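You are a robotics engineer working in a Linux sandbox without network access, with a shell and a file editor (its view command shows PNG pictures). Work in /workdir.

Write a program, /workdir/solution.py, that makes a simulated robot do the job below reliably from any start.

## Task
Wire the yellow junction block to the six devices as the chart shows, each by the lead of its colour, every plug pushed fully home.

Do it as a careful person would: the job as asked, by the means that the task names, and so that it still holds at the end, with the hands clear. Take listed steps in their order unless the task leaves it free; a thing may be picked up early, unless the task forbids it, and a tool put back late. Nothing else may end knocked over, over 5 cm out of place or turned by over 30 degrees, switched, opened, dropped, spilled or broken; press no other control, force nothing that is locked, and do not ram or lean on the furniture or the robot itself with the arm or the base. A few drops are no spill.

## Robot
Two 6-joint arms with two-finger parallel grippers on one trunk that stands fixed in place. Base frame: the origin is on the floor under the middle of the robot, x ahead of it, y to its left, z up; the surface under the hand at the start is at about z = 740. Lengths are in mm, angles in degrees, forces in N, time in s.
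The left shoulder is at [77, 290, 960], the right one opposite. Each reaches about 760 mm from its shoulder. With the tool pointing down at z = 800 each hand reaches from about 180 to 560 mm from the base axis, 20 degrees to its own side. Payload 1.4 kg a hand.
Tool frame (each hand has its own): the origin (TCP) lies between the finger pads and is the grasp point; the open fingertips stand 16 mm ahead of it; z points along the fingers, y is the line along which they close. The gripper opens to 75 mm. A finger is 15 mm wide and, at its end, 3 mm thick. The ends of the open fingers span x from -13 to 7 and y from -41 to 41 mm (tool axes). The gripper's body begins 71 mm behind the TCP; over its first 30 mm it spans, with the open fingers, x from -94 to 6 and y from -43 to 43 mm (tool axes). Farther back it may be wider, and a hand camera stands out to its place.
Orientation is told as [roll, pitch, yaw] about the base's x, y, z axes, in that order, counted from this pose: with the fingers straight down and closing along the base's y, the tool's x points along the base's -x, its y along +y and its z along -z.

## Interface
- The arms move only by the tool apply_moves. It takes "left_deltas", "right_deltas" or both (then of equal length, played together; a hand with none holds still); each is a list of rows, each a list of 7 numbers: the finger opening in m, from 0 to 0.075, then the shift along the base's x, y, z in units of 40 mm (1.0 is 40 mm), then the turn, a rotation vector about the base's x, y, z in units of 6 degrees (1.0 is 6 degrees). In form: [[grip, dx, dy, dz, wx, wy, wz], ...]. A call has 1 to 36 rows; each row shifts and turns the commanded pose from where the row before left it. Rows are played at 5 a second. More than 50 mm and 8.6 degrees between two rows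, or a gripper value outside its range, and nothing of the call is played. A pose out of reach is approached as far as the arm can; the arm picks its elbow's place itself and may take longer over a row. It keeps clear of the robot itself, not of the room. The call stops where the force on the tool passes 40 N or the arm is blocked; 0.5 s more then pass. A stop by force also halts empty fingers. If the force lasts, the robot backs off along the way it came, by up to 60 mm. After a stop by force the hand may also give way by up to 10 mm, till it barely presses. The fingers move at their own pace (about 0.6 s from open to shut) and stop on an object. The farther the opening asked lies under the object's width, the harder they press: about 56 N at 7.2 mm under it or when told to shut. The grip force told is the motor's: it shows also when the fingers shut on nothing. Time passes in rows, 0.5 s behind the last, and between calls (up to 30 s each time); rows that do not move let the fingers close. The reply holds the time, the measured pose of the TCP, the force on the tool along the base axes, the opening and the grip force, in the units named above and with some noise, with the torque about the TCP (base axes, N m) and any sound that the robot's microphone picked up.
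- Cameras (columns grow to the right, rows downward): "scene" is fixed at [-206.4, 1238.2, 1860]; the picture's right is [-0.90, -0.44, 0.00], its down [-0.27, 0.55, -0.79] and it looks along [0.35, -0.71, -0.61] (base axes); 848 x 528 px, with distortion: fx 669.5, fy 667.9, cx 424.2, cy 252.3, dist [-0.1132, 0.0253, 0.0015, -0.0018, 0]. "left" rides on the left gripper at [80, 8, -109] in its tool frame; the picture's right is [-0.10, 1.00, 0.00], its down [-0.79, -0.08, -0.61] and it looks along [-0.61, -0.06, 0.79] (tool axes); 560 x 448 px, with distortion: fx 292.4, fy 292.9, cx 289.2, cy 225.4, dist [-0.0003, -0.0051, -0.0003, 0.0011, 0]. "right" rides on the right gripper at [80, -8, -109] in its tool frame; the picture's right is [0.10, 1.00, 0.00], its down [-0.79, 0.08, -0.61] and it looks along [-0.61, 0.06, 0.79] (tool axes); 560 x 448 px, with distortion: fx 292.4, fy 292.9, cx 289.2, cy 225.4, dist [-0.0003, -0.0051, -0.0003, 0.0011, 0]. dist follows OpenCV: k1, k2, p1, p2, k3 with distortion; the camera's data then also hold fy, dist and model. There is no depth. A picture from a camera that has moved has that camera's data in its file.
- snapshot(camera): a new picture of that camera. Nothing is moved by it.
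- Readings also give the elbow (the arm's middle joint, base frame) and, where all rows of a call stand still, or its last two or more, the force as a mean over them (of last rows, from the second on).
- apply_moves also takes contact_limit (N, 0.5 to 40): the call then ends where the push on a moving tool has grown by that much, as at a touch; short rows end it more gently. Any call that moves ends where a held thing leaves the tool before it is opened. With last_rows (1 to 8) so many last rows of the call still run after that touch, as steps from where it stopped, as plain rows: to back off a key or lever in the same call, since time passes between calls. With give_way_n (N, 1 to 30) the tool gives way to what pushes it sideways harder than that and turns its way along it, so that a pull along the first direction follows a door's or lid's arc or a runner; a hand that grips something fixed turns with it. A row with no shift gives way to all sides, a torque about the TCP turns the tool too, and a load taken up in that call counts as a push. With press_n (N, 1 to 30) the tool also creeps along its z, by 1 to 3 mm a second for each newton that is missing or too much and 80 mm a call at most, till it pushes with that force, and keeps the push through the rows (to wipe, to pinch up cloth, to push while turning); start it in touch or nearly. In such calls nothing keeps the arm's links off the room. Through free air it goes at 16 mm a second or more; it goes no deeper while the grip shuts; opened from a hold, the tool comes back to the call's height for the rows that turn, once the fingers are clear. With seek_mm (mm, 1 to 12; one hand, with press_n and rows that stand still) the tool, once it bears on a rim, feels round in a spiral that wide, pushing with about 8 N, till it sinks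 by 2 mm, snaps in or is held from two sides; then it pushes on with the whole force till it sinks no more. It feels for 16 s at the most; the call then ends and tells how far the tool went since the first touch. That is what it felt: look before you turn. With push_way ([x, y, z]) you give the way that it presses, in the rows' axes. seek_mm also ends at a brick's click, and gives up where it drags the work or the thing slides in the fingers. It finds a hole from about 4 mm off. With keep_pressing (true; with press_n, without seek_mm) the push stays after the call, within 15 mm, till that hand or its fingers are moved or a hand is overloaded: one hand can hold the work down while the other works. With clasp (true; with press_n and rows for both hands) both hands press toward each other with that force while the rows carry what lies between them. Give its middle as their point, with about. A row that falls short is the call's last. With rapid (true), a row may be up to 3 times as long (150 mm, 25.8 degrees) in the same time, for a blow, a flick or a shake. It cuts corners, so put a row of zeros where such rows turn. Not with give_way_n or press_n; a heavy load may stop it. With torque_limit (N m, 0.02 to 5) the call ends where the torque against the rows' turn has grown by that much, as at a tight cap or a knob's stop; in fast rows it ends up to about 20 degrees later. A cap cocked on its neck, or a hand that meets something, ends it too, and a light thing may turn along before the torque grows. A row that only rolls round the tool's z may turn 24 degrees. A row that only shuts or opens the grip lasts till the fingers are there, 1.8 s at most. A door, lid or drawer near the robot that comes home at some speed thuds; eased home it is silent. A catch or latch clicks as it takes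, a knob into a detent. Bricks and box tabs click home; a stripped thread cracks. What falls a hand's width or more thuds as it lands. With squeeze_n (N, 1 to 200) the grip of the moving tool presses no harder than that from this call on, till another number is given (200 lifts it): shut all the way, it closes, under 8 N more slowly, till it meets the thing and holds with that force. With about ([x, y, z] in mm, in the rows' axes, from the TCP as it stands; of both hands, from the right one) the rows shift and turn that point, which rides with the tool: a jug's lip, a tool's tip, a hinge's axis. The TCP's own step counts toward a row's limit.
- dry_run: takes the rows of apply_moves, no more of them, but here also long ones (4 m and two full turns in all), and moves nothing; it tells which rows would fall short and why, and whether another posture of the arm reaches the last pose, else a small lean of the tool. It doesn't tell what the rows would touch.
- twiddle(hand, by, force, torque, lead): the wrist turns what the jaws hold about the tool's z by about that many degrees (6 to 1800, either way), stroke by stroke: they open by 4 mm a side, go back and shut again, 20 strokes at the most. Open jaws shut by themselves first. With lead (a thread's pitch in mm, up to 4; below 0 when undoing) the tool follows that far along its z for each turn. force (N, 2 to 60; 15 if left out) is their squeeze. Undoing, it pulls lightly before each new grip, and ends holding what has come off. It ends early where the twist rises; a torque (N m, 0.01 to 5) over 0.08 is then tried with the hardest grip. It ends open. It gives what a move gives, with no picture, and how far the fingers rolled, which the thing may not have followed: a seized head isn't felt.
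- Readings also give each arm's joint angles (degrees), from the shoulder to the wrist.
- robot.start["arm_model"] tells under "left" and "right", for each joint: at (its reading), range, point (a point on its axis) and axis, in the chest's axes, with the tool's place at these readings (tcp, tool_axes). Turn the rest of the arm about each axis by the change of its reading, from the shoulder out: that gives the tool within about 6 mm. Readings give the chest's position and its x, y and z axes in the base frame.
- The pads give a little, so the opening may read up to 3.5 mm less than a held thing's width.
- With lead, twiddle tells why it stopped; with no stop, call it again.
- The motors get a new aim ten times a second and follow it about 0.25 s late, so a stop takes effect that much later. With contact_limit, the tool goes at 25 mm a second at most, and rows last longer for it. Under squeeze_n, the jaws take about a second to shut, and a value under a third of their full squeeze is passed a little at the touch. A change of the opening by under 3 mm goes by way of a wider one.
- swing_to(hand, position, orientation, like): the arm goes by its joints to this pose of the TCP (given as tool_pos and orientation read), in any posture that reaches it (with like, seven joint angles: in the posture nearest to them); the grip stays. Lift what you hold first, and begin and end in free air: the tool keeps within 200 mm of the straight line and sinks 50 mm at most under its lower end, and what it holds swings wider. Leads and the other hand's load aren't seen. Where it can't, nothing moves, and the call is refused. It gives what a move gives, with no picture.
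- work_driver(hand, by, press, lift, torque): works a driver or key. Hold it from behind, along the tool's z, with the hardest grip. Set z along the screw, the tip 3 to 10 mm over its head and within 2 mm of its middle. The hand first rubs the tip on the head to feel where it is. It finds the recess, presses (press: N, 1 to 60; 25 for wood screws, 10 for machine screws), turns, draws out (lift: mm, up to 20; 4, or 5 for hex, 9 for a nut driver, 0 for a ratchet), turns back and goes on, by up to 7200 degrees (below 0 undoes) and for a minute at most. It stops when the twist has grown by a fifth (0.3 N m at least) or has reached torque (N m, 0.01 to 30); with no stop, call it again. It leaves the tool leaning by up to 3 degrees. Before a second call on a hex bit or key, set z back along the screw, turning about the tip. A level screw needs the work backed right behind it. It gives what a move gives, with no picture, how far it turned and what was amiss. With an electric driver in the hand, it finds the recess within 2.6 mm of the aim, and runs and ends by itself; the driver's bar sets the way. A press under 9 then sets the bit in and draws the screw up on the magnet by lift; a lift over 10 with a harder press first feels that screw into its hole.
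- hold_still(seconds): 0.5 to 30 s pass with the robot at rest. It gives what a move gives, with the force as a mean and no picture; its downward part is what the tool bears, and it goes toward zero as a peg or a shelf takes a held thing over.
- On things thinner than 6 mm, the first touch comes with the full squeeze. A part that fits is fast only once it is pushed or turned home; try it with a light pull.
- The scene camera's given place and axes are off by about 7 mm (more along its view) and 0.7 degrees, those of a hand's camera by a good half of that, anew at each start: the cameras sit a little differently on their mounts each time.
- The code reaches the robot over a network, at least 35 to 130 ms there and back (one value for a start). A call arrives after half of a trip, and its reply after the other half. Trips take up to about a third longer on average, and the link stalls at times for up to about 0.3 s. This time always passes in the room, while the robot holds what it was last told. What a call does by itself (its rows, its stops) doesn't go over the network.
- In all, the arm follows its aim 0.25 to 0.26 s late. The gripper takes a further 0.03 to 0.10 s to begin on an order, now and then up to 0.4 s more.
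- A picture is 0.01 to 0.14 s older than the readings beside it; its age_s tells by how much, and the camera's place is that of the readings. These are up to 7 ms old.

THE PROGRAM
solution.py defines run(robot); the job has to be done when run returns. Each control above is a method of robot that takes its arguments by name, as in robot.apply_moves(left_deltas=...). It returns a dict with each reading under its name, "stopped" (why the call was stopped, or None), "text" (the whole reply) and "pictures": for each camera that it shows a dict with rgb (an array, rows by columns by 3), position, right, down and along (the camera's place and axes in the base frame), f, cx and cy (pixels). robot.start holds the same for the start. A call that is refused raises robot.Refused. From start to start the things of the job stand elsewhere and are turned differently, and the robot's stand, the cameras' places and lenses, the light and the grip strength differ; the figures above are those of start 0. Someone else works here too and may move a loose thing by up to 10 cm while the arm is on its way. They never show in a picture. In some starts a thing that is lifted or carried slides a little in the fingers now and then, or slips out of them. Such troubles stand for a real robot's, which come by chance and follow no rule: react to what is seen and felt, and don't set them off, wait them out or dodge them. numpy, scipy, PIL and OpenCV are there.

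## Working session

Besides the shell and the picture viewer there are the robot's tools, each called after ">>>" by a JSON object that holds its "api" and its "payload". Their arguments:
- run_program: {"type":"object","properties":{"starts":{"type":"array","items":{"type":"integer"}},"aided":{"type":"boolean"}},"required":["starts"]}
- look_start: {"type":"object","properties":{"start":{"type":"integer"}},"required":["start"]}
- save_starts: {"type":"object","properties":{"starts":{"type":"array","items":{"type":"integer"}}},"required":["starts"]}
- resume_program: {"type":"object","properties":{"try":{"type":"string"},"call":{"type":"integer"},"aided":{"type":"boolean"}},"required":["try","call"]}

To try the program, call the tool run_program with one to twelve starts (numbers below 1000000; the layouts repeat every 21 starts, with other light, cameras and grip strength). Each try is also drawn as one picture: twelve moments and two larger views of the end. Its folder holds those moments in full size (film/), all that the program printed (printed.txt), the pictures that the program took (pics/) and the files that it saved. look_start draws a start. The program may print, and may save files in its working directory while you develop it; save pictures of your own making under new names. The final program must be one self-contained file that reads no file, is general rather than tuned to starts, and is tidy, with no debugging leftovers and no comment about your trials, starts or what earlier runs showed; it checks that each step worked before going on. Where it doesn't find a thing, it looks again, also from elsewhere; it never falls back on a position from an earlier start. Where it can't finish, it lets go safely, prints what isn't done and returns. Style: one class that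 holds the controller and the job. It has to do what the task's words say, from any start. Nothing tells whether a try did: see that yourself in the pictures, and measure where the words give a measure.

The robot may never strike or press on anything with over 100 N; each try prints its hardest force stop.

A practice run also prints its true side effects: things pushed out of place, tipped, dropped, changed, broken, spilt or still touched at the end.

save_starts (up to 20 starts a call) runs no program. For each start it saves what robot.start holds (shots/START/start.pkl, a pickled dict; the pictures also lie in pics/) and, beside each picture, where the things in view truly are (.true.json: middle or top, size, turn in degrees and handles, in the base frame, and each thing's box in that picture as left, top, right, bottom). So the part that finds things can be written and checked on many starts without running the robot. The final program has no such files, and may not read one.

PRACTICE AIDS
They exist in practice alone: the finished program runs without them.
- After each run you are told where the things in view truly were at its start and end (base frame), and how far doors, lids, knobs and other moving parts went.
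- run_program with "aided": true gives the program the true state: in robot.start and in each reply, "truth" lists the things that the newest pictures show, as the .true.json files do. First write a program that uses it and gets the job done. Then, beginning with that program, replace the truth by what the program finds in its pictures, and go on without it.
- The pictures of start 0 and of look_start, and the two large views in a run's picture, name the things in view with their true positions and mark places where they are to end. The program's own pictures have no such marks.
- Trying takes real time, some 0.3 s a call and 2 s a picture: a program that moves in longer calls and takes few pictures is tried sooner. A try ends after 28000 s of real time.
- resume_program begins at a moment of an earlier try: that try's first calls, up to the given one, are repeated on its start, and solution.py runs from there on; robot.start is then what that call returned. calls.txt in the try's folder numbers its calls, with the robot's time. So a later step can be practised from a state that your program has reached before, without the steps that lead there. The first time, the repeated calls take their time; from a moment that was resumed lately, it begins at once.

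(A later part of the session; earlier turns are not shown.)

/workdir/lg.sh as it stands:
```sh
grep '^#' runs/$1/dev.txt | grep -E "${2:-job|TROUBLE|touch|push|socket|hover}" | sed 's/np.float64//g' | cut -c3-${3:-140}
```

>>> {"api": "run_program", "payload": {"starts": [170,173,176,179,182,187]}}

```text
start 170: the program ran to its end; ended at 1018 s after 479 calls; force stops 1, the hardest at 46 N; side effects: none; picture: runs/020_start170/film.png
truly, at the start (base frame, mm): grey lead middle [335.0, -25.0, 743.0]; grey plug middle [472.0, -6.0, 747.0], turned -100.0 degrees; grey plug middle [458.0, -89.0, 747.0], turned -100.0 degrees; orange lead middle [257.0, 195.0, 744.0]; orange plug middle [388.0, 258.0, 747.0], turned -76.0 degrees; orange plug middle [383.0, 191.0, 747.0], turned -73.0 degrees; green lead middle [260.0, -360.0, 742.0]; green plug middle [354.0, -258.0, 747.0], turned -59.0 degrees; green plug middle [396.0, -331.0, 747.0], turned -60.0 degrees; purple lead middle [341.0, 236.0, 743.0]; purple plug middle [454.0, 312.0, 747.0], turned -74.0 degrees; purple plug middle [481.0, 233.0, 747.0], turned -74.0 degrees; black lead middle [274.0, 116.0, 745.0]; black plug middle [410.0, 118.0, 747.0], turned -107.0 degrees; black plug middle [393.0, 43.0, 747.0], turned -108.0 degrees; yellow lead middle [328.0, -259.0, 744.0]
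truly, at the end (base frame, mm): grey lead middle [402.0, -23.0, 760.0]; grey plug middle [513.0, 120.0, 779.0], turned -90.0 degrees; grey plug middle [512.0, -166.0, 779.0], turned -91.0 degrees; orange lead middle [404.0, 221.0, 778.0]; orange plug middle [513.0, 82.0, 779.0], turned -90.0 degrees; orange plug middle [513.0, 370.0, 778.0], turned 86.0 degrees; green lead middle [397.0, 170.0, 759.0]; green plug middle [514.0, 292.0, 780.0], turned -89.0 degrees; green plug middle [514.0, 44.0, 780.0], turned -90.0 degrees; purple lead middle [409.0, 133.0, 767.0]; purple plug middle [514.0, 6.0, 780.0], turned -90.0 degrees; purple plug middle [512.0, 215.0, 779.0], turned 89.0 degrees; black lead middle [404.0, -178.0, 758.0]; black plug middle [514.0, -33.0, 780.0], turned -89.0 degrees; black plug middle [514.0, -320.0, 780.0], turned -90.0 degrees; yellow lead middle [391.0, -165.0, 773.0]
Trying again: the lead has slipped out of the left hand.
Trying again: the black plug did not go in.
All six leads are plugged in.

start 173: the program ran to its end; ended at 1038 s after 472 calls; force stops 1, the hardest at 47 N; side effects: none; picture: runs/020_start173/film.png
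truly, at the start (base frame, mm): grey lead middle [335.0, -91.0, 743.0]; grey plug middle [445.0, -6.0, 747.0], turned -70.0 degrees; grey plug middle [474.0, -85.0, 747.0], turned -70.0 degrees; orange lead middle [285.0, 168.0, 743.0]; orange plug middle [423.0, 184.0, 747.0], turned -101.0 degrees; orange plug middle [407.0, 101.0, 747.0], turned -101.0 degrees; green lead middle [283.0, -275.0, 743.0]; green plug middle [419.0, -287.0, 747.0], turned -113.0 degrees; green plug middle [391.0, -363.0, 747.0], turned -110.0 degrees; purple lead middle [270.0, 335.0, 743.0]; purple plug middle [385.0, 413.0, 747.0], turned -73.0 degrees; purple plug middle [409.0, 332.0, 747.0], turned -73.0 degrees; black lead middle [276.0, 103.0, 744.0]; black plug middle [410.0, 137.0, 747.0], turned -93.0 degrees; black plug middle [406.0, 53.0, 747.0], turned -93.0 degrees; yellow lead middle [286.0, -193.0, 745.0]
truly, at the end (base frame, mm): grey lead middle [387.0, -59.0, 743.0]; grey plug middle [479.0, 37.0, 747.0], turned -67.0 degrees; grey plug middle [517.0, -89.0, 747.0], turned -141.0 degrees; orange lead middle [403.0, 226.0, 759.0]; orange plug middle [514.0, 370.0, 780.0], turned -90.0 degrees; orange plug middle [512.0, 82.0, 779.0], turned -91.0 degrees; green lead middle [396.0, 165.0, 759.0]; green plug middle [514.0, 293.0, 780.0], turned -90.0 degrees; green plug middle [513.0, 44.0, 779.0], turned -90.0 degrees; purple lead middle [399.0, 124.0, 766.0]; purple plug middle [513.0, 6.0, 778.0], turned -90.0 degrees; purple plug middle [513.0, 215.0, 779.0], turned 88.0 degrees; black lead middle [407.0, -168.0, 767.0]; black plug middle [513.0, -319.0, 780.0], turned -92.0 degrees; black plug middle [514.0, -32.0, 780.0], turned 90.0 degrees; yellow lead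 middle [384.0, -161.0, 762.0]
Trying again: the left hand cannot reach [-22. -19.  56.].
Trying again: the lead has slipped out of the right hand.
Not done: the grey lead(s).

start 176: the program ran to its end; ended at 1215 s after 539 calls; force stops 0; side effects: none; picture: runs/020_start176/film.png
truly, at the start (base frame, mm): grey lead middle [294.0, -34.0, 744.0]; grey plug middle [444.0, -16.0, 747.0], turned -96.0 degrees; grey plug middle [403.0, -98.0, 747.0], turned -95.0 degrees; orange lead middle [278.0, 157.0, 744.0]; orange plug middle [414.0, 176.0, 747.0], turned -102.0 degrees; orange plug middle [396.0, 72.0, 747.0], turned -110.0 degrees; green lead middle [255.0, -189.0, 743.0]; green plug middle [393.0, -198.0, 747.0], turned -111.0 degrees; green plug middle [362.0, -276.0, 747.0], turned -111.0 degrees; purple lead middle [325.0, 356.0, 743.0]; purple plug middle [460.0, 388.0, 747.0], turned -94.0 degrees; purple plug middle [454.0, 305.0, 747.0], turned -94.0 degrees; black lead middle [332.0, 69.0, 743.0]; black plug middle [457.0, 121.0, 747.0], turned -90.0 degrees; black plug middle [470.0, 35.0, 747.0], turned -90.0 degrees; yellow lead middle [323.0, -94.0, 743.0]
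truly, at the end (base frame, mm): grey lead middle [402.0, -23.0, 762.0]; grey plug middle [514.0, 120.0, 780.0], turned -89.0 degrees; grey plug middle [512.0, -166.0, 780.0], turned -92.0 degrees; orange lead middle [407.0, 231.0, 764.0]; orange plug middle [514.0, 82.0, 780.0], turned -91.0 degrees; orange plug middle [513.0, 369.0, 780.0], turned 92.0 degrees; green lead middle [395.0, 160.0, 772.0]; green plug middle [514.0, 293.0, 781.0], turned -90.0 degrees; green plug middle [513.0, 44.0, 779.0], turned -90.0 degrees; purple lead middle [398.0, 125.0, 764.0]; purple plug middle [514.0, 6.0, 780.0], turned -90.0 degrees; purple plug middle [514.0, 216.0, 780.0], turned 90.0 degrees; black lead middle [404.0, -175.0, 761.0]; black plug middle [513.0, -320.0, 778.0], turned 93.0 degrees; black plug middle [514.0, -32.0, 780.0], turned -90.0 degrees; yellow lead middle [390.0, -176.0, 773.0]
Trying again: the yellow plug did not go in.
Trying again: the lead has slipped out of the left hand.
Trying again: the purple plug did not go in.
Trying again: the right hand cannot reach [-37.  17.  56.].
All six leads are plugged in.

start 179: the program ran to its end; ended at 1276 s after 572 calls; force stops 0; side effects: none; picture: runs/020_start179/film.png
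truly, at the start (base frame, mm): grey lead middle [292.0, -108.0, 745.0]; grey plug middle [380.0, -1.0, 747.0], turned -60.0 degrees; grey plug middle [426.0, -71.0, 747.0], turned -58.0 degrees; orange lead middle [251.0, 193.0, 743.0]; orange plug middle [386.0, 166.0, 747.0], turned -118.0 degrees; orange plug middle [348.0, 92.0, 747.0], turned -117.0 degrees; green lead middle [350.0, -324.0, 743.0]; green plug middle [473.0, -259.0, 747.0], turned -80.0 degrees; green plug middle [488.0, -341.0, 747.0], turned -80.0 degrees; purple lead middle [304.0, 420.0, 743.0]; purple plug middle [437.0, 381.0, 747.0], turned -124.0 degrees; purple plug middle [390.0, 311.0, 747.0], turned -124.0 degrees; black lead middle [350.0, 162.0, 744.0]; black plug middle [488.0, 157.0, 747.0], turned -107.0 degrees; black plug middle [460.0, 78.0, 747.0], turned -111.0 degrees; yellow lead middle [305.0, -159.0, 743.0]
truly, at the end (base frame, mm): grey lead middle [402.0, -20.0, 765.0]; grey plug middle [513.0, 120.0, 779.0], turned -90.0 degrees; grey plug middle [514.0, -166.0, 780.0], turned -90.0 degrees; orange lead middle [413.0, 217.0, 763.0]; orange plug middle [513.0, 83.0, 780.0], turned 88.0 degrees; orange plug middle [514.0, 370.0, 780.0], turned -90.0 degrees; green lead middle [399.0, 176.0, 764.0]; green plug middle [514.0, 44.0, 780.0], turned -91.0 degrees; green plug middle [514.0, 293.0, 780.0], turned 90.0 degrees; purple lead middle [395.0, 121.0, 781.0]; purple plug middle [514.0, 6.0, 780.0], turned -90.0 degrees; purple plug middle [514.0, 216.0, 780.0], turned 91.0 degrees; black lead middle [405.0, -178.0, 764.0]; black plug middle [513.0, -33.0, 779.0], turned 91.0 degrees; black plug middle [513.0, -320.0, 779.0], turned -89.0 degrees; yellow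 lead middle [392.0, -170.0, 769.0]
Trying again: the lead has slipped out of the right hand.
Trying again: the right hand cannot reach [-24.  17.  54.].
All six leads are plugged in.

start 182: the program crashed; ended at 1780 s after 842 calls; force stops 0; side effects: purple lead b is still touched; picture: runs/020_start182/film.png
truly, at the start (base frame, mm): grey lead middle [327.0, -66.0, 743.0]; grey plug middle [456.0, -15.0, 747.0], turned -86.0 degrees; grey plug middle [462.0, -99.0, 747.0], turned -86.0 degrees; orange lead middle [251.0, 286.0, 743.0]; orange plug middle [384.0, 246.0, 747.0], turned -124.0 degrees; orange plug middle [336.0, 176.0, 747.0], turned -124.0 degrees; green lead middle [284.0, -331.0, 743.0]; green plug middle [411.0, -276.0, 747.0], turned -84.0 degrees; green plug middle [420.0, -360.0, 747.0], turned -84.0 degrees; purple lead middle [288.0, 403.0, 743.0]; purple plug middle [425.0, 425.0, 747.0], turned -98.0 degrees; purple plug middle [412.0, 342.0, 747.0], turned -98.0 degrees; black lead middle [340.0, 54.0, 743.0]; black plug middle [470.0, 102.0, 747.0], turned -87.0 degrees; black plug middle [474.0, 18.0, 747.0], turned -87.0 degrees; yellow lead middle [299.0, -216.0, 743.0]
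truly, at the end (base frame, mm): grey lead middle [406.0, -15.0, 760.0]; grey plug middle [514.0, 119.0, 780.0], turned -4.0 degrees; grey plug middle [514.0, -166.0, 780.0], turned -90.0 degrees; orange lead middle [433.0, 225.0, 762.0]; orange plug middle [513.0, 83.0, 779.0], turned -93.0 degrees; orange plug middle [514.0, 369.0, 780.0], turned -89.0 degrees; green lead middle [398.0, 176.0, 759.0]; green plug middle [510.0, 292.0, 780.0], turned -89.0 degrees; green plug middle [514.0, 44.0, 780.0], turned -90.0 degrees; purple lead middle [389.0, 112.0, 765.0]; purple plug middle [514.0, 215.0, 780.0], turned -89.0 degrees; purple plug middle [509.0, 6.0, 785.0], turned -90.0 degrees; black lead middle [415.0, -195.0, 768.0]; black plug middle [513.0, -32.0, 779.0], turned 93.0 degrees; yellow lead middle [409.0, -157.0, 757.0]; yellow plug middle [514.0, -243.0, 780.0], turned -91.0 degrees
 hand.
Trying again: the black lead has moved.
Trying again: the lead in the right hand is caught.
Trying again: the green plug did not go in.
Trying again: the green plug did not go in.
Traceback (most recent call last):
  File "solution.py", line 1408, in carry_out
    self.plug_in(job.hand, hold, job.socket)
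    ~~~~~~~~~~~~^^^^^^^^^^^^^^^^^^^^^^^^^^^^
  File "solution.py", line 1533, in plug_in
    return super().plug_in(hand,hold,socket)
           ~~~~~~~~~~~~~~~^^^^^^^^^^^^^^^^^^
  File "solution.py", line 1265, in plug_in
    if not any(self.push(hand, hold, centre + 2.5 * shift) for shift in (STILL, Z, -Z, Y, -Y)):
           ~~~^^^^^^^^^^^^^^^^^^^^^^^^^^^^^^^^^^^^^^^^^^^^^^^^^^^^^^^^^^^^^^^^^^^^^^^^^^^^^^^^
  File "solution.py", line 1265, in <genexpr>
    if not any(self.push(hand, hold, centre + 2.5 * shift) for shift in (STILL, Z, -Z, Y, -Y)):
               ~~~~~~~~~^^^^^^^^^^^^^^^^^^^^^^^^^^^^^^^^^^
  File "solution.py", line 1245, in push
    deep = self.press(hand, hold, place, [2, 4, 6, 8, 10, 12, 14, 15, 15, 15], trail, rock)
  File "solution.py", line 1217, in press
    aims = [self.aim_for(hand, frame(place=place) @ inverse(tilted(hold, tilt)), hold[:3, 3], force)
            ~~~~~~~~~~~~^^^^^^^^^^^^^^^^^^^^^^^^^^^^^^^^^^^^^^^^^^^^^^^^^^^^^^^^^^^^^^^^^^^^^^^^^^^^
  File "solution.py", line 719, in aim_for
    raise Trouble(f"the {hand} hand cannot reach {pose[:3, 3].round()}")
<run_path>.Trouble: the right hand cannot reach [-22. -20.  56.]

During handling of the above exception, another exception occurred:

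Traceback (most recent call last):
  File "solution.py", line 1536, in run
    try: d.work()
         ~~~~~~^^
  File "solution.py", line 1444, in work
    self.wire()
    ~~~~~~~~~^^
  File "solution.py", line 1433, in wire
    self.carry_out(job)
    ~~~~~~~~~~~~~~^^^^^
  File "solution.py", line 1411, in carry_out
    self.put_down(job, hold)
    ~~~~~~~~~~~~~^^^^^^^^^^^
  File "solution.py", line 1184, in put_down
    self.carry_to(hand, hold, self.resting_place(job))
                              ~~~~~~~~~~~~~~~~~~^^^^^
  File "solution.py", line 1304, in resting_place
    nearest = min(sockets, key=lambda socket: abs(self.sockets[socket] - self.tool(job.hand)[1, 3]))
ValueError: min() iterable argument is empty

start 187: the program ran to its end; ended at 1052 s after 482 calls; force stops 0; side effects: none; picture: runs/020_start187/film.png
truly, at the start (base frame, mm): grey lead middle [332.0, -36.0, 743.0]; grey plug middle [467.0, -4.0, 747.0], turned -94.0 degrees; grey plug middle [461.0, -88.0, 747.0], turned -95.0 degrees; orange lead middle [302.0, 187.0, 743.0]; orange plug middle [407.0, 277.0, 747.0], turned -67.0 degrees; orange plug middle [440.0, 200.0, 747.0], turned -67.0 degrees; green lead middle [288.0, -302.0, 743.0]; green plug middle [423.0, -273.0, 747.0], turned -95.0 degrees; green plug middle [416.0, -356.0, 747.0], turned -95.0 degrees; purple lead middle [353.0, 360.0, 743.0]; purple plug middle [483.0, 408.0, 747.0], turned -87.0 degrees; purple plug middle [487.0, 324.0, 747.0], turned -87.0 degrees; black lead middle [272.0, 55.0, 743.0]; black plug middle [393.0, 123.0, 747.0], turned -78.0 degrees; black plug middle [410.0, 40.0, 747.0], turned -78.0 degrees; yellow lead middle [313.0, -200.0, 743.0]
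truly, at the end (base frame, mm): grey lead middle [403.0, -23.0, 760.0]; grey plug middle [514.0, 120.0, 780.0], turned -90.0 degrees; grey plug middle [513.0, -166.0, 780.0], turned -91.0 degrees; orange lead middle [403.0, 225.0, 759.0]; orange plug middle [513.0, 369.0, 780.0], turned -88.0 degrees; orange plug middle [513.0, 82.0, 780.0], turned -91.0 degrees; green lead middle [396.0, 166.0, 761.0]; green plug middle [514.0, 293.0, 779.0], turned -90.0 degrees; green plug middle [514.0, 44.0, 780.0], turned -90.0 degrees; purple lead middle [391.0, 110.0, 757.0]; purple plug middle [513.0, 216.0, 778.0], turned -90.0 degrees; purple plug middle [514.0, 6.0, 780.0], turned -90.0 degrees; black lead middle [407.0, -171.0, 762.0]; black plug middle [514.0, -320.0, 780.0], turned -91.0 degrees; black plug middle [513.0, -33.0, 780.0], turned 92.0 degrees; yellow lead middle [386.0, -162.0, 759.0]
Trying again: the black plug did not go in.
Trying again: the lead has slipped out of the right hand.
All six leads are plugged in.
```

```bash
cd /workdir && for r in 170 173 176; do echo "== $r"; sh lg.sh 020_start$r 'job|TROUBLE|push|pull|socket|caught' 130; done
```

```text
== 170
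75.4 == job plug orange [-147.  233.] l 1 0.8 [-90. 347.]
116.6 TROUBLE drop 12
119.1 TROUBLE the lead has slipped out of the left hand
132.9 == job plug purple [-82. 284.] l 3 0.5 [-90. 191.]
188.6 socket 3 [[0.8, -0.8]]
197.2 push [-18.2  38. ] True  deep 3.6 pulled -5.9
213.1 == job plug purple [-93. 167.] l 7 -5.0 None
225.8 TROUBLE tilt error -11.7
232.8 socket 7 [[0.5, -1.5]]
241.7 push [191.5  37.3] False  deep -6.1 pulled -30.8
242.8 pull 6 -47.0 False
251.4 push [191.5  39.8] False  deep -3.0 pulled -11.0
260.6 push [191.5  39.8] True rock deep 0.9 pulled -7.8
275.8 == job plug green [-141. -355.] r 2 0.7 [-90. 139.]
334.3 socket 2 [[-2.0, -0.2]]
342.9 push [17.  38.6] True  deep 6.6 pulled -4.1
358.2 == job plug green [-101.  136.] l 6 -5.0 None
380.7 socket 6 [[-0.8, -0.8]]
388.4 push [267.2  38. ] True  deep 1.3 pulled -6.4
403.9 == job plug black [-124.   95.] r 4 0.4 [ -90. -347.]
465.1 socket 4 [[-1.8, -0.2]]
473.8 push [-58.8  38.6] True  deep 4.4 pulled -4.8
488.5 == job plug black [ -84. -324.] r 10 -5.0 None
500.0 TROUBLE tilt error -8.5
507.2 socket 10 [[-0.8, -2.5]]
516.0 push [-345.1   36.3] False  deep -7.2 pulled -30.6
517.2 pull 6 -45.3 False
525.8 push [-345.1   38.8] False  deep -7.0 pulled -29.9
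526.9 pull 6 -44.9 False
535.6 push [-345.1   33.8] False  deep -7.2 pulled -30.3
536.8 pull 6 -45.1 False
547.7 push [-342.6   36.3] False  deep -7.3 pulled -27.9
548.8 pull 6 -43.2 False
558.7 push [-347.6   36.3] False  deep -7.5 pulled -30.7
559.8 pull 6 -45.4 False
571.5 TROUBLE the black plug did not go in
583.3 == job plug black [-117. -354.] r 10 -4.1 None
601.0 socket 10 [[0.5, -1.0]]
608.8 push [-343.8   37.8] True  deep 0.3 pulled -6.7
624.1 == job plug grey [ -76. -112.] r 9 0.2 [-90.  99.]
671.3 TROUBLE tilt error 6.2
679.4 socket 9 []
680.6 socket 9 [[-1.2, -0.5]]
689.5 push [-192.1   38.3] False  deep -0.5 pulled -6.5
698.4 push [-192.1   38.3] True rock deep 3.1 pulled -3.7
713.2 == job plug grey [-87.  81.] l 0 -4.9 None
723.9 TROUBLE tilt error 7.7
731.4 socket 0 []
732.6 socket 0 []
743.9 push [95.  38.8] False  deep -1.4 pulled -5.9
751.7 push [95.  38.8] True rock deep -3.2 pulled -2.8
767.5 == job plug yellow [ -67. -270.] r 5 0.2 [ -90. -255.]
823.0 socket 5 [[-1.8, -0.5]]
831.7 push [-96.8  38.3] True  deep 2.1 pulled -6.3
846.4 == job plug yellow [ -90. -234.] r 8 -5.0 None
855.2 TROUBLE tilt error 8.3
862.5 socket 8 [[-1.2, -0.5]]
870.3 push [-268.7   38.3] False  deep -1.2 pulled -7.7
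879.5 push [-268.7   38.3] True rock deep 2.3 pulled -4.6
894.2 == job plug orange [-52. 355.] l 1 0.5 [-130.  347.]
942.7 TROUBLE tilt error -7.3
950.8 socket 1 [[0.2, -0.0]]
958.3 push [57.2 38.8] True  deep -1.6 pulled -8.2
973.7 == job plug orange [-139.  317.] l 11 -5.1 None
985.3 TROUBLE tilt error 6.1
993.6 socket 11 [[-0.2, -0.5]]
1002.5 push [344.7  38.3] True  deep 1.2 pulled -5.8
== 173
78.2 == job plug purple [-150.  388.] l 3 0.5 [-90. 221.]
127.6 TROUBLE tilt error -10.5
135.6 socket 3 [[0.2, 1.0]]
143.5 push [-18.8  39.8] False  deep -2.2 pulled -24.9
144.7 pull 6 -38.9 False
153.5 push [-18.8  42.3] False  deep 1.9 pulled -7.3
154.8 caught stopped in row 1 (left hand): the force on the tool changed by as much as was asked; the commanded pose now lies on
156.8 caught stopped in row 1 (left hand): the force on the tool changed by as much as was asked; the commanded pose now lies on
162.7 TROUBLE the left hand cannot reach [-22. -19.  56.]
175.1 == job plug purple [-85. 194.] l 8 -4.8 None
188.2 TROUBLE tilt error 8.7
195.2 socket 8 [[1.8, 0.8]]
203.1 push [193.1  39.6] False  deep -1.0 pulled -7.2
212.4 push [193.1  39.6] True rock deep 2.0 pulled -4.8
227.6 == job plug black [-126.  112.] r 4 0.6 [ -90. -347.]
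290.8 socket 4 [[-2.0, -0.0]]
298.5 push [-59.   38.8] True  deep 8.7 pulled -1.2
313.6 == job from_socket black [-20. -57.] r 10 -2.8 [-110.  -86.]
326.7 pull 6 -4.7 False
327.9 pull 10 -51.1 True
365.3 TROUBLE tilt error -12.0
373.6 socket 10 [[-0.0, -0.2]]
381.6 push [-345.8   38.6] False  deep -0.1 pulled -8.0
390.8 push [-345.8   38.6] True rock deep 2.9 pulled -4.8
406.7 == job plug black [-112. -116.] r 4 -4.9 None
427.9 socket 4 [[-2.0, 0.2]]
438.1 push [-59.  39.] True  deep 4.5 pulled -5.5
453.2 == job plug orange [-128.   77.] l 1 0.4 [-90. 347.]
502.9 TROUBLE tilt error 12.9
511.2 socket 1 [[1.2, 1.0]]
520.1 push [58.2 39.8] False  deep 0.4 pulled -6.5
529.1 push [58.2 39.8] False rock deep 2.0 pulled -4.8
530.4 pull 6 -6.7 False
531.6 pull 10 -8.3 False
535.4 pull 14 -67.6 False
547.5 push [58.2 42.3] False  deep 0.1 pulled -10.2
556.6 push [58.2 42.3] True rock deep 3.9 pulled -3.3
572.9 == job plug orange [-84. 326.] l 11 -5.1 None
592.3 socket 11 [[-0.0, 0.5]]
600.2 push [345.8  39.3] True  deep 3.7 pulled -4.1
616.2 == job plug yellow [-121. -201.] r 5 0.7 [-130. -335.]
655.6 TROUBLE drop 12
658.1 TROUBLE the lead has slipped out of the right hand
672.2 == job plug yellow [-100. -359.] r 5 1.8 [ -90. -215.]
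721.3 TROUBLE tilt error -13.6
729.2 socket 5 [[-2.0, -0.2]]
739.6 push [-97.   38.6] False  deep 3.3 pulled -6.6
748.8 push [-97.   38.6] True rock deep 3.5 pulled -6.1
763.7 == job plug yellow [ -90. -207.] r 7 -5.0 None
783.2 socket 7 [[-1.2, -0.0]]
791.1 push [-269.9   38.8] True  deep 2.8 pulled -4.4
806.8 == job plug green [-144. -388.] r 2 1.2 [-90. 139.]
856.7 TROUBLE tilt error 8.9
864.4 socket 2 [[-1.5, 0.2]]
872.1 push [17.5 39. ] False  deep 4.8 pulled -4.7
881.2 push [17.5 39. ] True rock deep 8.2 pulled -1.9
896.5 == job plug green [-88. 134.] l 6 -5.0 None
918.5 socket 6 [[1.8, 0.2]]
926.5 push [270.3  39. ] True  deep 3.2 pulled -3.4
965.5 == job from_socket purple [-20. -19.] r 3 10.0 None
975.4 pull 6 -30.5 False
981.7 socket 3 [[-1.5, -0.0]]
989.4 push [-20.5  38.8] False  deep 9.8 pulled -0.7
998.5 push [-20.5  38.8] True rock deep 11.1 pulled 0.4
== 176
78.0 == job plug yellow [ -80. -159.] r 5 0.9 [ -90. -275.]
128.1 TROUBLE tilt error -9.3
135.9 socket 5 [[-1.8, -0.2]]
143.9 push [-96.8  38.6] False  deep -4.3 pulled -27.3
145.1 pull 6 -40.0 False
155.4 push [-96.8  41. ] False  deep -4.1 pulled -27.9
156.7 pull 6 -40.1 False
165.8 push [-96.8  36. ] False  deep -4.1 pulled -27.4
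167.1 pull 6 -40.4 False
175.9 push [-94.2  38.6] False  deep -4.0 pulled -27.5
177.2 pull 6 -40.0 False
187.3 push [-99.2  38.6] False  deep -4.3 pulled -27.3
188.5 pull 6 -41.3 False
198.2 TROUBLE the yellow plug did not go in
209.3 == job plug yellow [-84. -94.] r 8 1.1 [ -90. -128.]
267.5 socket 8 [[-1.5, -0.2]]
275.8 push [-269.6   38.6] True  deep 3.8 pulled -4.2
291.0 == job plug yellow [ -94. -132.] r 5 -4.0 None
310.7 socket 5 [[-1.8, -0.0]]
320.0 push [-96.8  38.8] True  deep 4.4 pulled -4.8
335.1 == job plug orange [-120.  153.] l 1 0.8 [-90. 217.]
369.9 TROUBLE drop 48
372.6 TROUBLE the lead has slipped out of the left hand
386.6 == job plug purple [-76. 363.] l 3 1.2 [-90. 201.]
443.8 socket 3 [[1.0, 1.2]]
451.6 push [-18.  40.] True  deep 4.4 pulled -5.3
468.0 == job plug purple [-65. 174.] l 6 -3.7 None
487.7 socket 6 [[1.5, -0.0]]
495.7 push [192.8  38.8] False  deep -0.9 pulled -29.5
496.9 pull 6 -44.7 False
505.8 push [192.8  41.3] False  deep -0.9 pulled -29.8
507.0 pull 6 -44.7 False
516.0 push [192.8  36.3] False  deep 2.8 pulled -27.4
517.2 pull 6 -44.5 False
526.1 push [195.3  38.8] False  deep -0.9 pulled -30.6
527.4 pull 6 -45.3 False
536.3 push [190.3  38.8] False  deep -1.0 pulled -30.5
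537.5 pull 6 -44.8 False
551.1 TROUBLE the purple plug did not go in
563.0 == job plug purple [-163.  261.] l 6 -3.9 None
585.1 socket 6 [[1.5, 0.2]]
593.1 push [192.8  39. ] True  deep 3.9 pulled -4.2
608.6 == job plug orange [-81. 129.] l 1 0.7 [-90. 347.]
670.4 socket 1 [[1.0, 0.8]]
678.4 push [58.  39.6] True  deep 7.4 pulled -1.5
694.1 == job plug orange [-87. 322.] l 11 -5.1 None
706.3 TROUBLE tilt error -9.2
713.6 socket 11 [[0.2, 0.5]]
721.9 push [345.6  39.3] True  deep 4.5 pulled -3.5
738.2 == job plug grey [-88. -36.] l 0 0.9 [ -90. -185.]
794.5 socket 0 [[1.0, 0.5]]
802.5 push [96.  39.3] True  deep 6.5 pulled -2.4
817.7 == job plug grey [ -88. -169.] r 9 -5.0 None
828.8 TROUBLE tilt error -6.8
835.8 socket 9 [[-1.0, -0.0]]
843.9 push [-192.3   38.8] False  deep -0.0 pulled -8.3
853.1 push [-192.3   38.8] True rock deep 3.1 pulled -5.5
868.3 == job plug black [-64.  10.] r 4 0.6 [ -90. -347.]
928.4 socket 4 [[-2.2, -0.0]]
937.5 push [-59.2  38.8] True  deep 3.2 pulled -6.3
952.4 == job plug black [ -89. -315.] r 10 -5.1 None
963.5 TROUBLE tilt error 8.8
971.3 socket 10 [[-0.2, 0.5]]
980.5 push [-345.    39.3] False  deep -1.7 pulled -7.8
989.8 push [-345.    39.3] True rock deep 1.7 pulled -4.6
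1005.2 == job plug green [-172. -300.] r 2 0.6 [-130.  109.]
1052.2 TROUBLE tilt error -8.5
1059.8 socket 2 [[-2.0, 0.5]]
1071.7 TROUBLE the right hand cannot reach [-37.  17.  56.]
1082.7 == job plug green [-125.  -59.] l 2 0.1 [-90. 249.]
1131.8 TROUBLE tilt error 11.1
1139.8 socket 2 []
1141.1 socket 2 [[0.8, 0.5]]
1149.1 push [19.8 39.3] False  deep 2.7 pulled -5.4
1158.2 push [19.8 39.3] True rock deep 6.3 pulled -1.7
1173.9 == job plug green [-101.  227.] l 7 -5.0 None
1191.4 socket 7 [[2.2, -0.0]]
1199.4 push [270.3  38.8] True  deep 3.1 pulled -4.6
```

```bash
cd /workdir && sh lg.sh 020_start173 'plugs|job|TROUBLE|end|pull|push' 330 | tail -14; echo; grep -n "stopped\|force" runs/020_start173/dev.txt | grep -v contact_limit | cut -c1-260 | head; echo; grep -n "stopped\|force" runs/020_start170/dev.txt | grep -v contact_limit | cut -c1-260 | head
```

```text
872.1 push [17.5 39. ] False  deep 4.8 pulled -4.7
881.2 push [17.5 39. ] True rock deep 8.2 pulled -1.9
896.5 plugs [('green', [-88.0, 134.0], 6, 0.98, 0.0), ('grey', [-55.0, 11.0], 24, 0.8, 2.88)] [1, 2, 3, 4, 5, 7, 8, 10, 11] lost set() doubt {3}
896.5 == job plug green [-88. 134.] l 6 -5.0 None
926.5 push [270.3  39. ] True  deep 3.2 pulled -3.4
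942.0 plugs [('grey', [-56.0, 12.0], 24, 0.76, 2.77)] [1, 2, 3, 4, 5, 6, 7, 8, 10, 11] lost set() doubt {3}
965.5 plugs [('grey', [-55.0, 14.0], 23, 0.88, 1.67), ('grey', [-23.0, -104.0], 128, 0.86, 2.36)] [1, 2, 3, 4, 5, 6, 7, 8, 10, 11] lost set() doubt {3}
965.5 == job from_socket purple [-20. -19.] r 3 10.0 None
975.4 pull 6 -30.5 False
989.4 push [-20.5  38.8] False  deep 9.8 pulled -0.7
998.5 push [-20.5  38.8] True rock deep 11.1 pulled 0.4
1013.8 plugs [('grey', [-55.0, 11.0], 24, 0.82, 2.89)] [1, 2, 3, 4, 5, 6, 7, 8, 10, 11] lost set() doubt set()
1037.5 plugs [('grey', [-56.0, 14.0], 23, 0.9, 1.65), ('grey', [-22.0, -104.0], 128, 0.85, 2.27)] [1, 2, 3, 4, 5, 6, 7, 8, 10, 11] lost set() doubt set()
1037.5 == end

88:# 154.8 caught stopped in row 1 (left hand): the force on the tool changed by as much as was asked; the commanded pose now lies on the row's line, as far along as the tool got
91:# 156.8 caught stopped in row 1 (left hand): the force on the tool changed by as much as was asked; the commanded pose now lies on the row's line, as far along as the tool got
288:  t 535.4 l n 23 {} tcp [-95.6  77.3  17.4] lag [0. 0. 0.] F [-3.5, 1.6, 8.5] w 12.4 52.8 stopped in row 16 (left hand): the force on the tool passed its limit at 47 N (the readings are from after the stops so far: 1, the hardest at 47 N

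447:  t 749.3 l n 31 {} tcp [-31.2  95.4  33.5] lag [0. 0. 0.] F [-0.8, -0.4, 7.1] w 13.0 51.9 stopped in row 25 (left hand): the force on the tool passed its limit at 46 N (the readings are from after the heard: snap stops so far: 1, the hardest at 46 N
```

```bash
cd /workdir && for r in 179 182 187; do echo "== $r"; sh lg.sh 020_start$r 'job|TROUBLE|push|pull|caught' 110; done
```

```text
== 179
76.8 == job plug black [-78.  56.] r 10 1.1 [-90. -54.]
145.4 push [-342.1   39.3] True  deep 2.9 pulled -4.6
186.2 == job from_socket black [ -20. -344.] r 4 -2.9 [-110. -337.]
201.8 pull 6 -4.2 False
203.0 pull 10 -8.0 False
208.2 pull 14 -76.1 True
260.1 push [-58.5  40.3] True  deep 5.5 pulled -4.0
300.6 == job from_socket black [-20. -57.] r 10 -2.8 [-130.  -64.]
318.0 pull 6 -4.3 False
319.2 pull 10 -49.0 True
351.5 TROUBLE drop 20
354.3 TROUBLE the lead has slipped out of the right hand
367.1 == job plug orange [-187.   67.] l 11 1.2 [-90.  56.]
434.0 push [344.8  37.8] True  deep 3.3 pulled -4.7
449.7 == job plug orange [-89.  79.] l 1 -5.0 None
463.5 TROUBLE tilt error -7.4
478.9 push [58. 37.] False  deep -4.7 pulled -26.0
480.0 pull 6 -40.0 False
488.6 push [58.  39.6] False  deep 0.1 pulled -8.1
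497.8 push [58.  39.6] True rock deep 2.9 pulled -6.5
512.7 == job plug green [ -46. -364.] r 2 0.5 [-90. 159.]
564.2 TROUBLE tilt error -6.1
584.6 TROUBLE the right hand cannot reach [-24.  17.  54.]
595.2 == job plug black [-135.  -50.] r 4 0.5 [ -90. -317.]
646.5 TROUBLE tilt error 9.0
662.0 push [-58.2  39.6] False  deep 2.2 pulled -5.3
670.9 push [-58.2  39.6] True rock deep 5.2 pulled -2.9
685.7 == job plug black [ -93. -296.] r 10 -5.1 None
696.5 TROUBLE tilt error 13.5
713.9 push [-344.3   39. ] False  deep -3.8 pulled -25.4
715.0 pull 6 -38.1 False
723.6 push [-344.3   41.6] False  deep -4.8 pulled -24.7
724.8 pull 6 -38.7 False
733.4 push [-344.3   36.6] False  deep -1.5 pulled -7.3
742.6 push [-344.3   36.6] True rock deep 3.4 pulled -2.9
758.0 == job plug green [-91. 154.] l 2 0.5 [-90. 209.]
820.3 push [20. 38.] True  deep 2.9 pulled -5.6
835.5 == job plug green [-96. 189.] l 6 -5.0 None
863.9 push [269.3  37.3] True  deep 0.8 pulled -6.7
879.3 == job plug yellow [-101. -236.] r 5 0.3 [ -90. -275.]
941.3 push [-96.  40.] True  deep 3.9 pulled -5.0
956.1 == job plug yellow [ -98. -271.] r 8 -5.1 None
965.5 TROUBLE tilt error 13.9
981.7 push [-267.8   39.3] False  deep -2.8 pulled -21.7
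982.9 pull 6 -37.3 False
991.3 push [-267.8   41.8] False  deep -5.4 pulled -25.1
992.5 pull 6 -37.5 False
1001.1 push [-267.8   36.8] False  deep -1.9 pulled -7.7
1010.4 push [-267.8   36.8] True rock deep 2.4 pulled -3.5
1025.4 == job plug grey [-152.  -24.] l 0 0.3 [ -90. -195.]
1090.4 push [96.2 38.3] False  deep 1.8 pulled -4.8
1099.3 push [96.2 38.3] True rock deep 4.2 pulled -2.8
1114.3 == job plug grey [ -91. -160.] r 9 -4.9 None
1141.3 push [-191.3   38.3] True  deep 4.8 pulled -1.3
1156.4 == job plug purple [-100.  356.] l 3 0.1 [-90. 171.]
1220.7 push [-17.8  37.6] True  deep 3.6 pulled -6.0
1236.0 == job plug purple [-94. 161.] l 7 -5.0 None
1260.9 push [192.7  37.6] True  deep 0.8 pulled -6.5
== 182
79.0 == job plug yellow [ -96. -254.] r 5 0.4 [-130. -235.]
145.9 push [-96.  39.] True  deep 4.6 pulled -4.2
161.1 == job plug yellow [-129. -215.] r 7 -5.0 None
192.2 push [-268.2   38.3] True  deep 2.9 pulled -4.5
207.7 == job plug orange [-151.  222.] l 11 0.5 [-90. 137.]
255.8 TROUBLE tilt error 10.3
271.4 push [348.5  42.8] False  deep -4.4 pulled -24.6
272.6 pull 6 -38.1 False
281.3 push [348.5  45.3] False  deep -4.4 pulled -25.2
282.5 pull 6 -38.3 False
291.2 push [348.5  40.3] False  deep -0.8 pulled -22.1
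292.4 pull 6 -37.6 False
301.0 push [351.   42.8] False  deep -4.5 pulled -24.2
302.2 pull 6 -37.9 False
310.8 push [346.   42.8] False  deep -4.4 pulled -24.9
312.0 pull 6 -37.9 False
321.4 TROUBLE the orange plug did not go in
334.1 == job plug orange [-81. 358.] l 1 0.4 [-90. 257.]
397.1 push [57.8 38.3] True  deep 3.5 pulled -5.4
412.4 == job from_socket orange [-20.  57.] r 1 -2.7 [-90. 167.]
428.7 pull 6 -5.8 False
429.9 pull 10 -50.6 True
466.8 TROUBLE tilt error 9.2
484.0 push [55.2 39.8] True  deep 1.8 pulled -7.7
498.9 == job plug orange [-95. 159.] l 11 -4.0 None
533.1 push [346.5  38.6] True  deep 3.7 pulled -4.7
549.2 == job plug grey [-75. -40.] l 0 0.5 [-130.  -85.]
584.7 TROUBLE drop 48
587.3 TROUBLE the lead has slipped out of the left hand
601.6 == job plug green [-111. -383.] r 2 1.1 [-130.  119.]
667.9 push [17.8 38.8] True  deep 5.4 pulled -5.3
683.8 == job plug green [-138.  108.] l 8 -5.0 None
695.1 TROUBLE tilt error -10.0
715.8 push [270.4  37.8] False  deep -4.4 pulled -29.0
717.0 pull 6 -44.4 False
725.8 push [270.4  40.3] False  deep -1.1 pulled -8.8
735.1 push [270.4  40.3] True rock deep 2.2 pulled -5.3
750.6 == job plug grey [-106.  -37.] l 0 1.3 [-90. -65.]
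818.0 push [96.  38.8] True  deep 1.8 pulled -6.7
833.4 == job plug grey [-106.  -44.] r 9 -5.0 None
844.6 TROUBLE tilt error -8.3
864.6 push [-191.8   38.6] False  deep -1.2 pulled -26.8
865.8 pull 6 -41.8 False
874.6 push [-191.8   41. ] False  deep 3.6 pulled -4.7
883.9 push [-191.8   41. ] True rock deep 6.9 pulled -1.7
899.1 == job plug purple [-111.  402.] l 6 0.7 [-90. -58.]
947.5 TROUBLE tilt error -10.8
964.8 push [192.7  37.6] False  deep -0.8 pulled -9.2
974.0 push [192.7  37.6] True rock deep 1.8 pulled -6.1
989.2 == job plug purple [-85. -39.] r 3 -5.0 None
1015.5 push [-20.  39.] True  deep 5.3 pulled -4.6
1030.9 == job cable black [-90.  -3.] r None 7.5 [ -90. -347.]
1036.2 TROUBLE the black lead has moved
1047.9 == job cable black [-100.   79.] r None 8.0 [ -90. -347.]
1062.9 caught stopped in row 5 (right hand): the force on the tool changed by as much as was asked; the comm
1065.7 caught stopped in row 2 (right hand): the force on the tool changed by as much as was asked; the comm
1068.8 caught stopped in row 2 (right hand): the force on the tool changed by as much as was asked; the comm
1071.6 caught stopped in row 2 (right hand): the force on the tool changed by as much as was asked; the comm
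1078.0 TROUBLE the lead in the right hand is caught
1088.9 == job cable black [-194.   11.] r None 4.6 [ -90. -317.]
1159.7 == job plug black [-150. -233.] r 4 2.7 [-130. -347.]
1226.6 push [-58.2  39.8] True  deep 4.7 pulled -3.4
1241.8 == job plug black [-177. -339.] r 10 -4.6 None
1251.0 TROUBLE tilt error 10.2
1270.1 push [-345.5   38. ] False  deep -0.4 pulled -5.5
1279.2 push [-345.5   38. ] True rock deep 3.2 pulled -1.7
1294.9 == job from_socket green [-20. 269.] l 8 9.9 None
1302.8 pull 6 -3.6 False
1304.0 pull 10 -59.1 True
1305.2 TROUBLE tilt error -10.0
1318.6 push [269.9  37.6] False  deep 1.6 pulled -6.1
1327.8 push [269.9  37.6] True rock deep 2.9 pulled -5.2
1343.4 == job from_socket purple [-20. 192.] l 6 10.0 None
1351.5 pull 6 -3.8 False
1352.7 pull 10 -7.2 False
1357.9 pull 14 -75.6 True
1372.4 push [192.9  38.3] True  deep 6.5 pulled -1.3
1387.8 == job from_socket grey [ -20. -191.] r 9 10.0 None
1396.1 pull 6 -4.5 False
1397.3 pull 10 -8.2 False
1402.5 pull 14 -74.4 True
1418.2 push [-191.8   38.8] True  deep 5.3 pulled -2.8
1433.3 == job from_socket grey [-20.  95.] l 0 10.0 None
1443.1 pull 6 -4.4 False
1444.3 pull 10 -59.0 True
1459.9 push [96.2 38.6] True  deep 7.8 pulled -1.0
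1475.2 == job from_socket green [-20.  19.] l 2 10.0 None
1484.1 pull 6 -4.8 False
1485.3 pull 10 -9.8 False
1490.5 pull 14 -73.7 True
1491.7 TROUBLE tilt error -11.5
1506.2 push [19.5 37.8] False  deep -2.2 pulled -25.1
1507.4 pull 6 -38.6 False
1516.3 push [19.5 40.3] False  deep -2.1 pulled -25.2
1517.5 pull 6 -38.7 False
1526.3 push [19.5 35.3] False  deep -2.1 pulled -25.6
1527.5 pull 6 -38.3 False
1536.7 push [22.  37.8] False  deep -2.2 pulled -25.5
1537.9 pull 6 -38.7 False
1546.8 push [17.  37.8] False  deep -2.2 pulled -26.5
1548.2 pull 6 -39.0 False
1560.5 TROUBLE the green plug did not go in
1572.6 == job plug green [-95. -44.] r 2 -3.8 None
1599.5 push [18.5 33. ] False  deep -0.8 pulled -17.0
1600.7 pull 6 -24.1 False
1610.5 push [18.5 35.6] False  deep -0.7 pulled -16.0
1619.5 push [18.5 35.6] False rock deep -1.0 pulled -15.4
1620.8 pull 6 -23.8 False
1630.6 push [18.5 30.6] False  deep -0.8 pulled -15.8
1639.6 push [18.5 30.6] False rock deep -0.8 pulled -16.0
1640.8 pull 6 -24.2 False
1650.8 push [21. 33.] False  deep -1.3 pulled -16.0
1659.8 push [21. 33.] False rock deep -1.1 pulled -16.3
1661.0 pull 6 -24.8 False
1669.6 push [16. 33.] False  deep -1.0 pulled -15.8
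1678.7 push [16. 33.] False rock deep -1.3 pulled -17.0
1679.9 pull 6 -25.4 False
1689.6 TROUBLE the green plug did not go in
1701.1 == job plug green [-84.  22.] l 2 -3.0 None
1725.8 push [19.5 38.6] True  deep 5.5 pulled -4.0
1741.5 == job from_socket purple [-20. -19.] r 3 10.0 None
1751.9 pull 6 -6.5 False
1753.1 pull 10 -54.5 True
1754.3 TROUBLE tilt error -12.7
1768.8 push [-20.  39.] False  deep -1.2 pulled -25.2
1770.0 pull 6 -38.8 False
1779.8 push [-20.   41.6] False  deep 2.7 pulled -7.5
== 187
76.1 == job plug black [-140.   98.] r 10 0.5 [-110.  -66.]
143.8 push [-346.1   37.6] True  deep 3.0 pulled -4.4
159.7 == job plug black [-111.  -83.] r 4 -4.9 None
172.4 TROUBLE tilt error -12.3
188.9 push [-59.2  37.8] False  deep -3.2 pulled -27.0
190.1 pull 6 -40.3 False
198.8 push [-59.2  40.3] False  deep -3.7 pulled -26.4
200.0 pull 6 -40.2 False
209.8 push [-59.2  35.3] False  deep -3.4 pulled -27.6
211.0 pull 6 -40.3 False
219.7 push [-56.8  37.8] False  deep -3.1 pulled -28.2
220.9 pull 6 -40.4 False
229.6 push [-61.8  37.8] False  deep -3.0 pulled -28.0
230.8 pull 6 -41.3 False
247.0 TROUBLE the black plug did not go in
258.3 == job plug black [-143.  -64.] r 4 -4.0 None
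270.8 TROUBLE tilt error -8.3
287.1 push [-58.5  38.8] False  deep 1.2 pulled -8.7
296.3 push [-58.5  38.8] True rock deep 4.5 pulled -5.3
311.3 == job plug orange [-126.  251.] l 11 0.2 [-90.  54.]
358.9 TROUBLE tilt error 14.0
378.4 push [345.4  38.3] False  deep -2.1 pulled -21.9
379.6 pull 6 -36.0 False
390.4 push [345.4  40.8] False  deep -4.3 pulled -23.8
391.6 pull 6 -35.5 False
401.2 push [345.4  35.8] False  deep -1.0 pulled -6.9
410.2 push [345.4  35.8] True rock deep 3.3 pulled -2.8
425.9 == job plug orange [-88.  75.] l 1 -5.0 None
438.3 TROUBLE tilt error -7.4
453.6 push [58.5 39.6] False  deep -2.0 pulled -26.4
454.8 pull 6 -40.1 False
464.7 push [58.5 42. ] False  deep 2.4 pulled -6.7
473.9 push [58.5 42. ] True rock deep 5.7 pulled -3.8
488.8 == job plug purple [-48. 294.] l 3 0.2 [-90. 191.]
552.2 push [-17.2  40. ] True  deep 5.1 pulled -5.0
567.8 == job plug purple [-95. 174.] l 6 -5.0 None
577.1 TROUBLE tilt error 12.2
591.5 push [192.6  39.3] False  deep -1.4 pulled -7.0
600.4 push [192.6  39.3] True rock deep 2.3 pulled -4.1
615.5 == job plug grey [ -73. -112.] r 9 0.4 [-130.   59.]
680.8 push [-193.1   38.8] True  deep 2.9 pulled -4.9
695.6 == job plug grey [-137.   55.] l 0 -4.9 None
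722.0 push [96.8 39.3] True  deep 6.0 pulled -2.3
737.1 == job plug yellow [ -87. -255.] r 5 0.2 [ -90. -225.]
778.9 TROUBLE drop 20
781.4 TROUBLE the lead has slipped out of the right hand
794.4 == job plug green [-120. -381.] r 2 0.3 [-90. 139.]
860.0 push [16.5 39.3] True  deep 4.9 pulled -5.5
875.4 == job plug green [-73. 130.] l 7 -5.0 None
905.5 push [268.9  38.8] True  deep 3.0 pulled -2.5
920.9 == job plug yellow [-116. -228.] r 8 0.2 [-130.  -48.]
969.9 TROUBLE tilt error -13.3
985.6 push [-270.1   37.3] False  deep -4.1 pulled -12.0
994.9 push [-270.1   37.3] True rock deep -0.4 pulled -8.4
1009.8 == job plug yellow [-142.  -58.] r 5 -5.0 None
1020.2 TROUBLE tilt error 6.6
1036.5 push [-97.   38.8] True  deep 3.9 pulled -4.0
```

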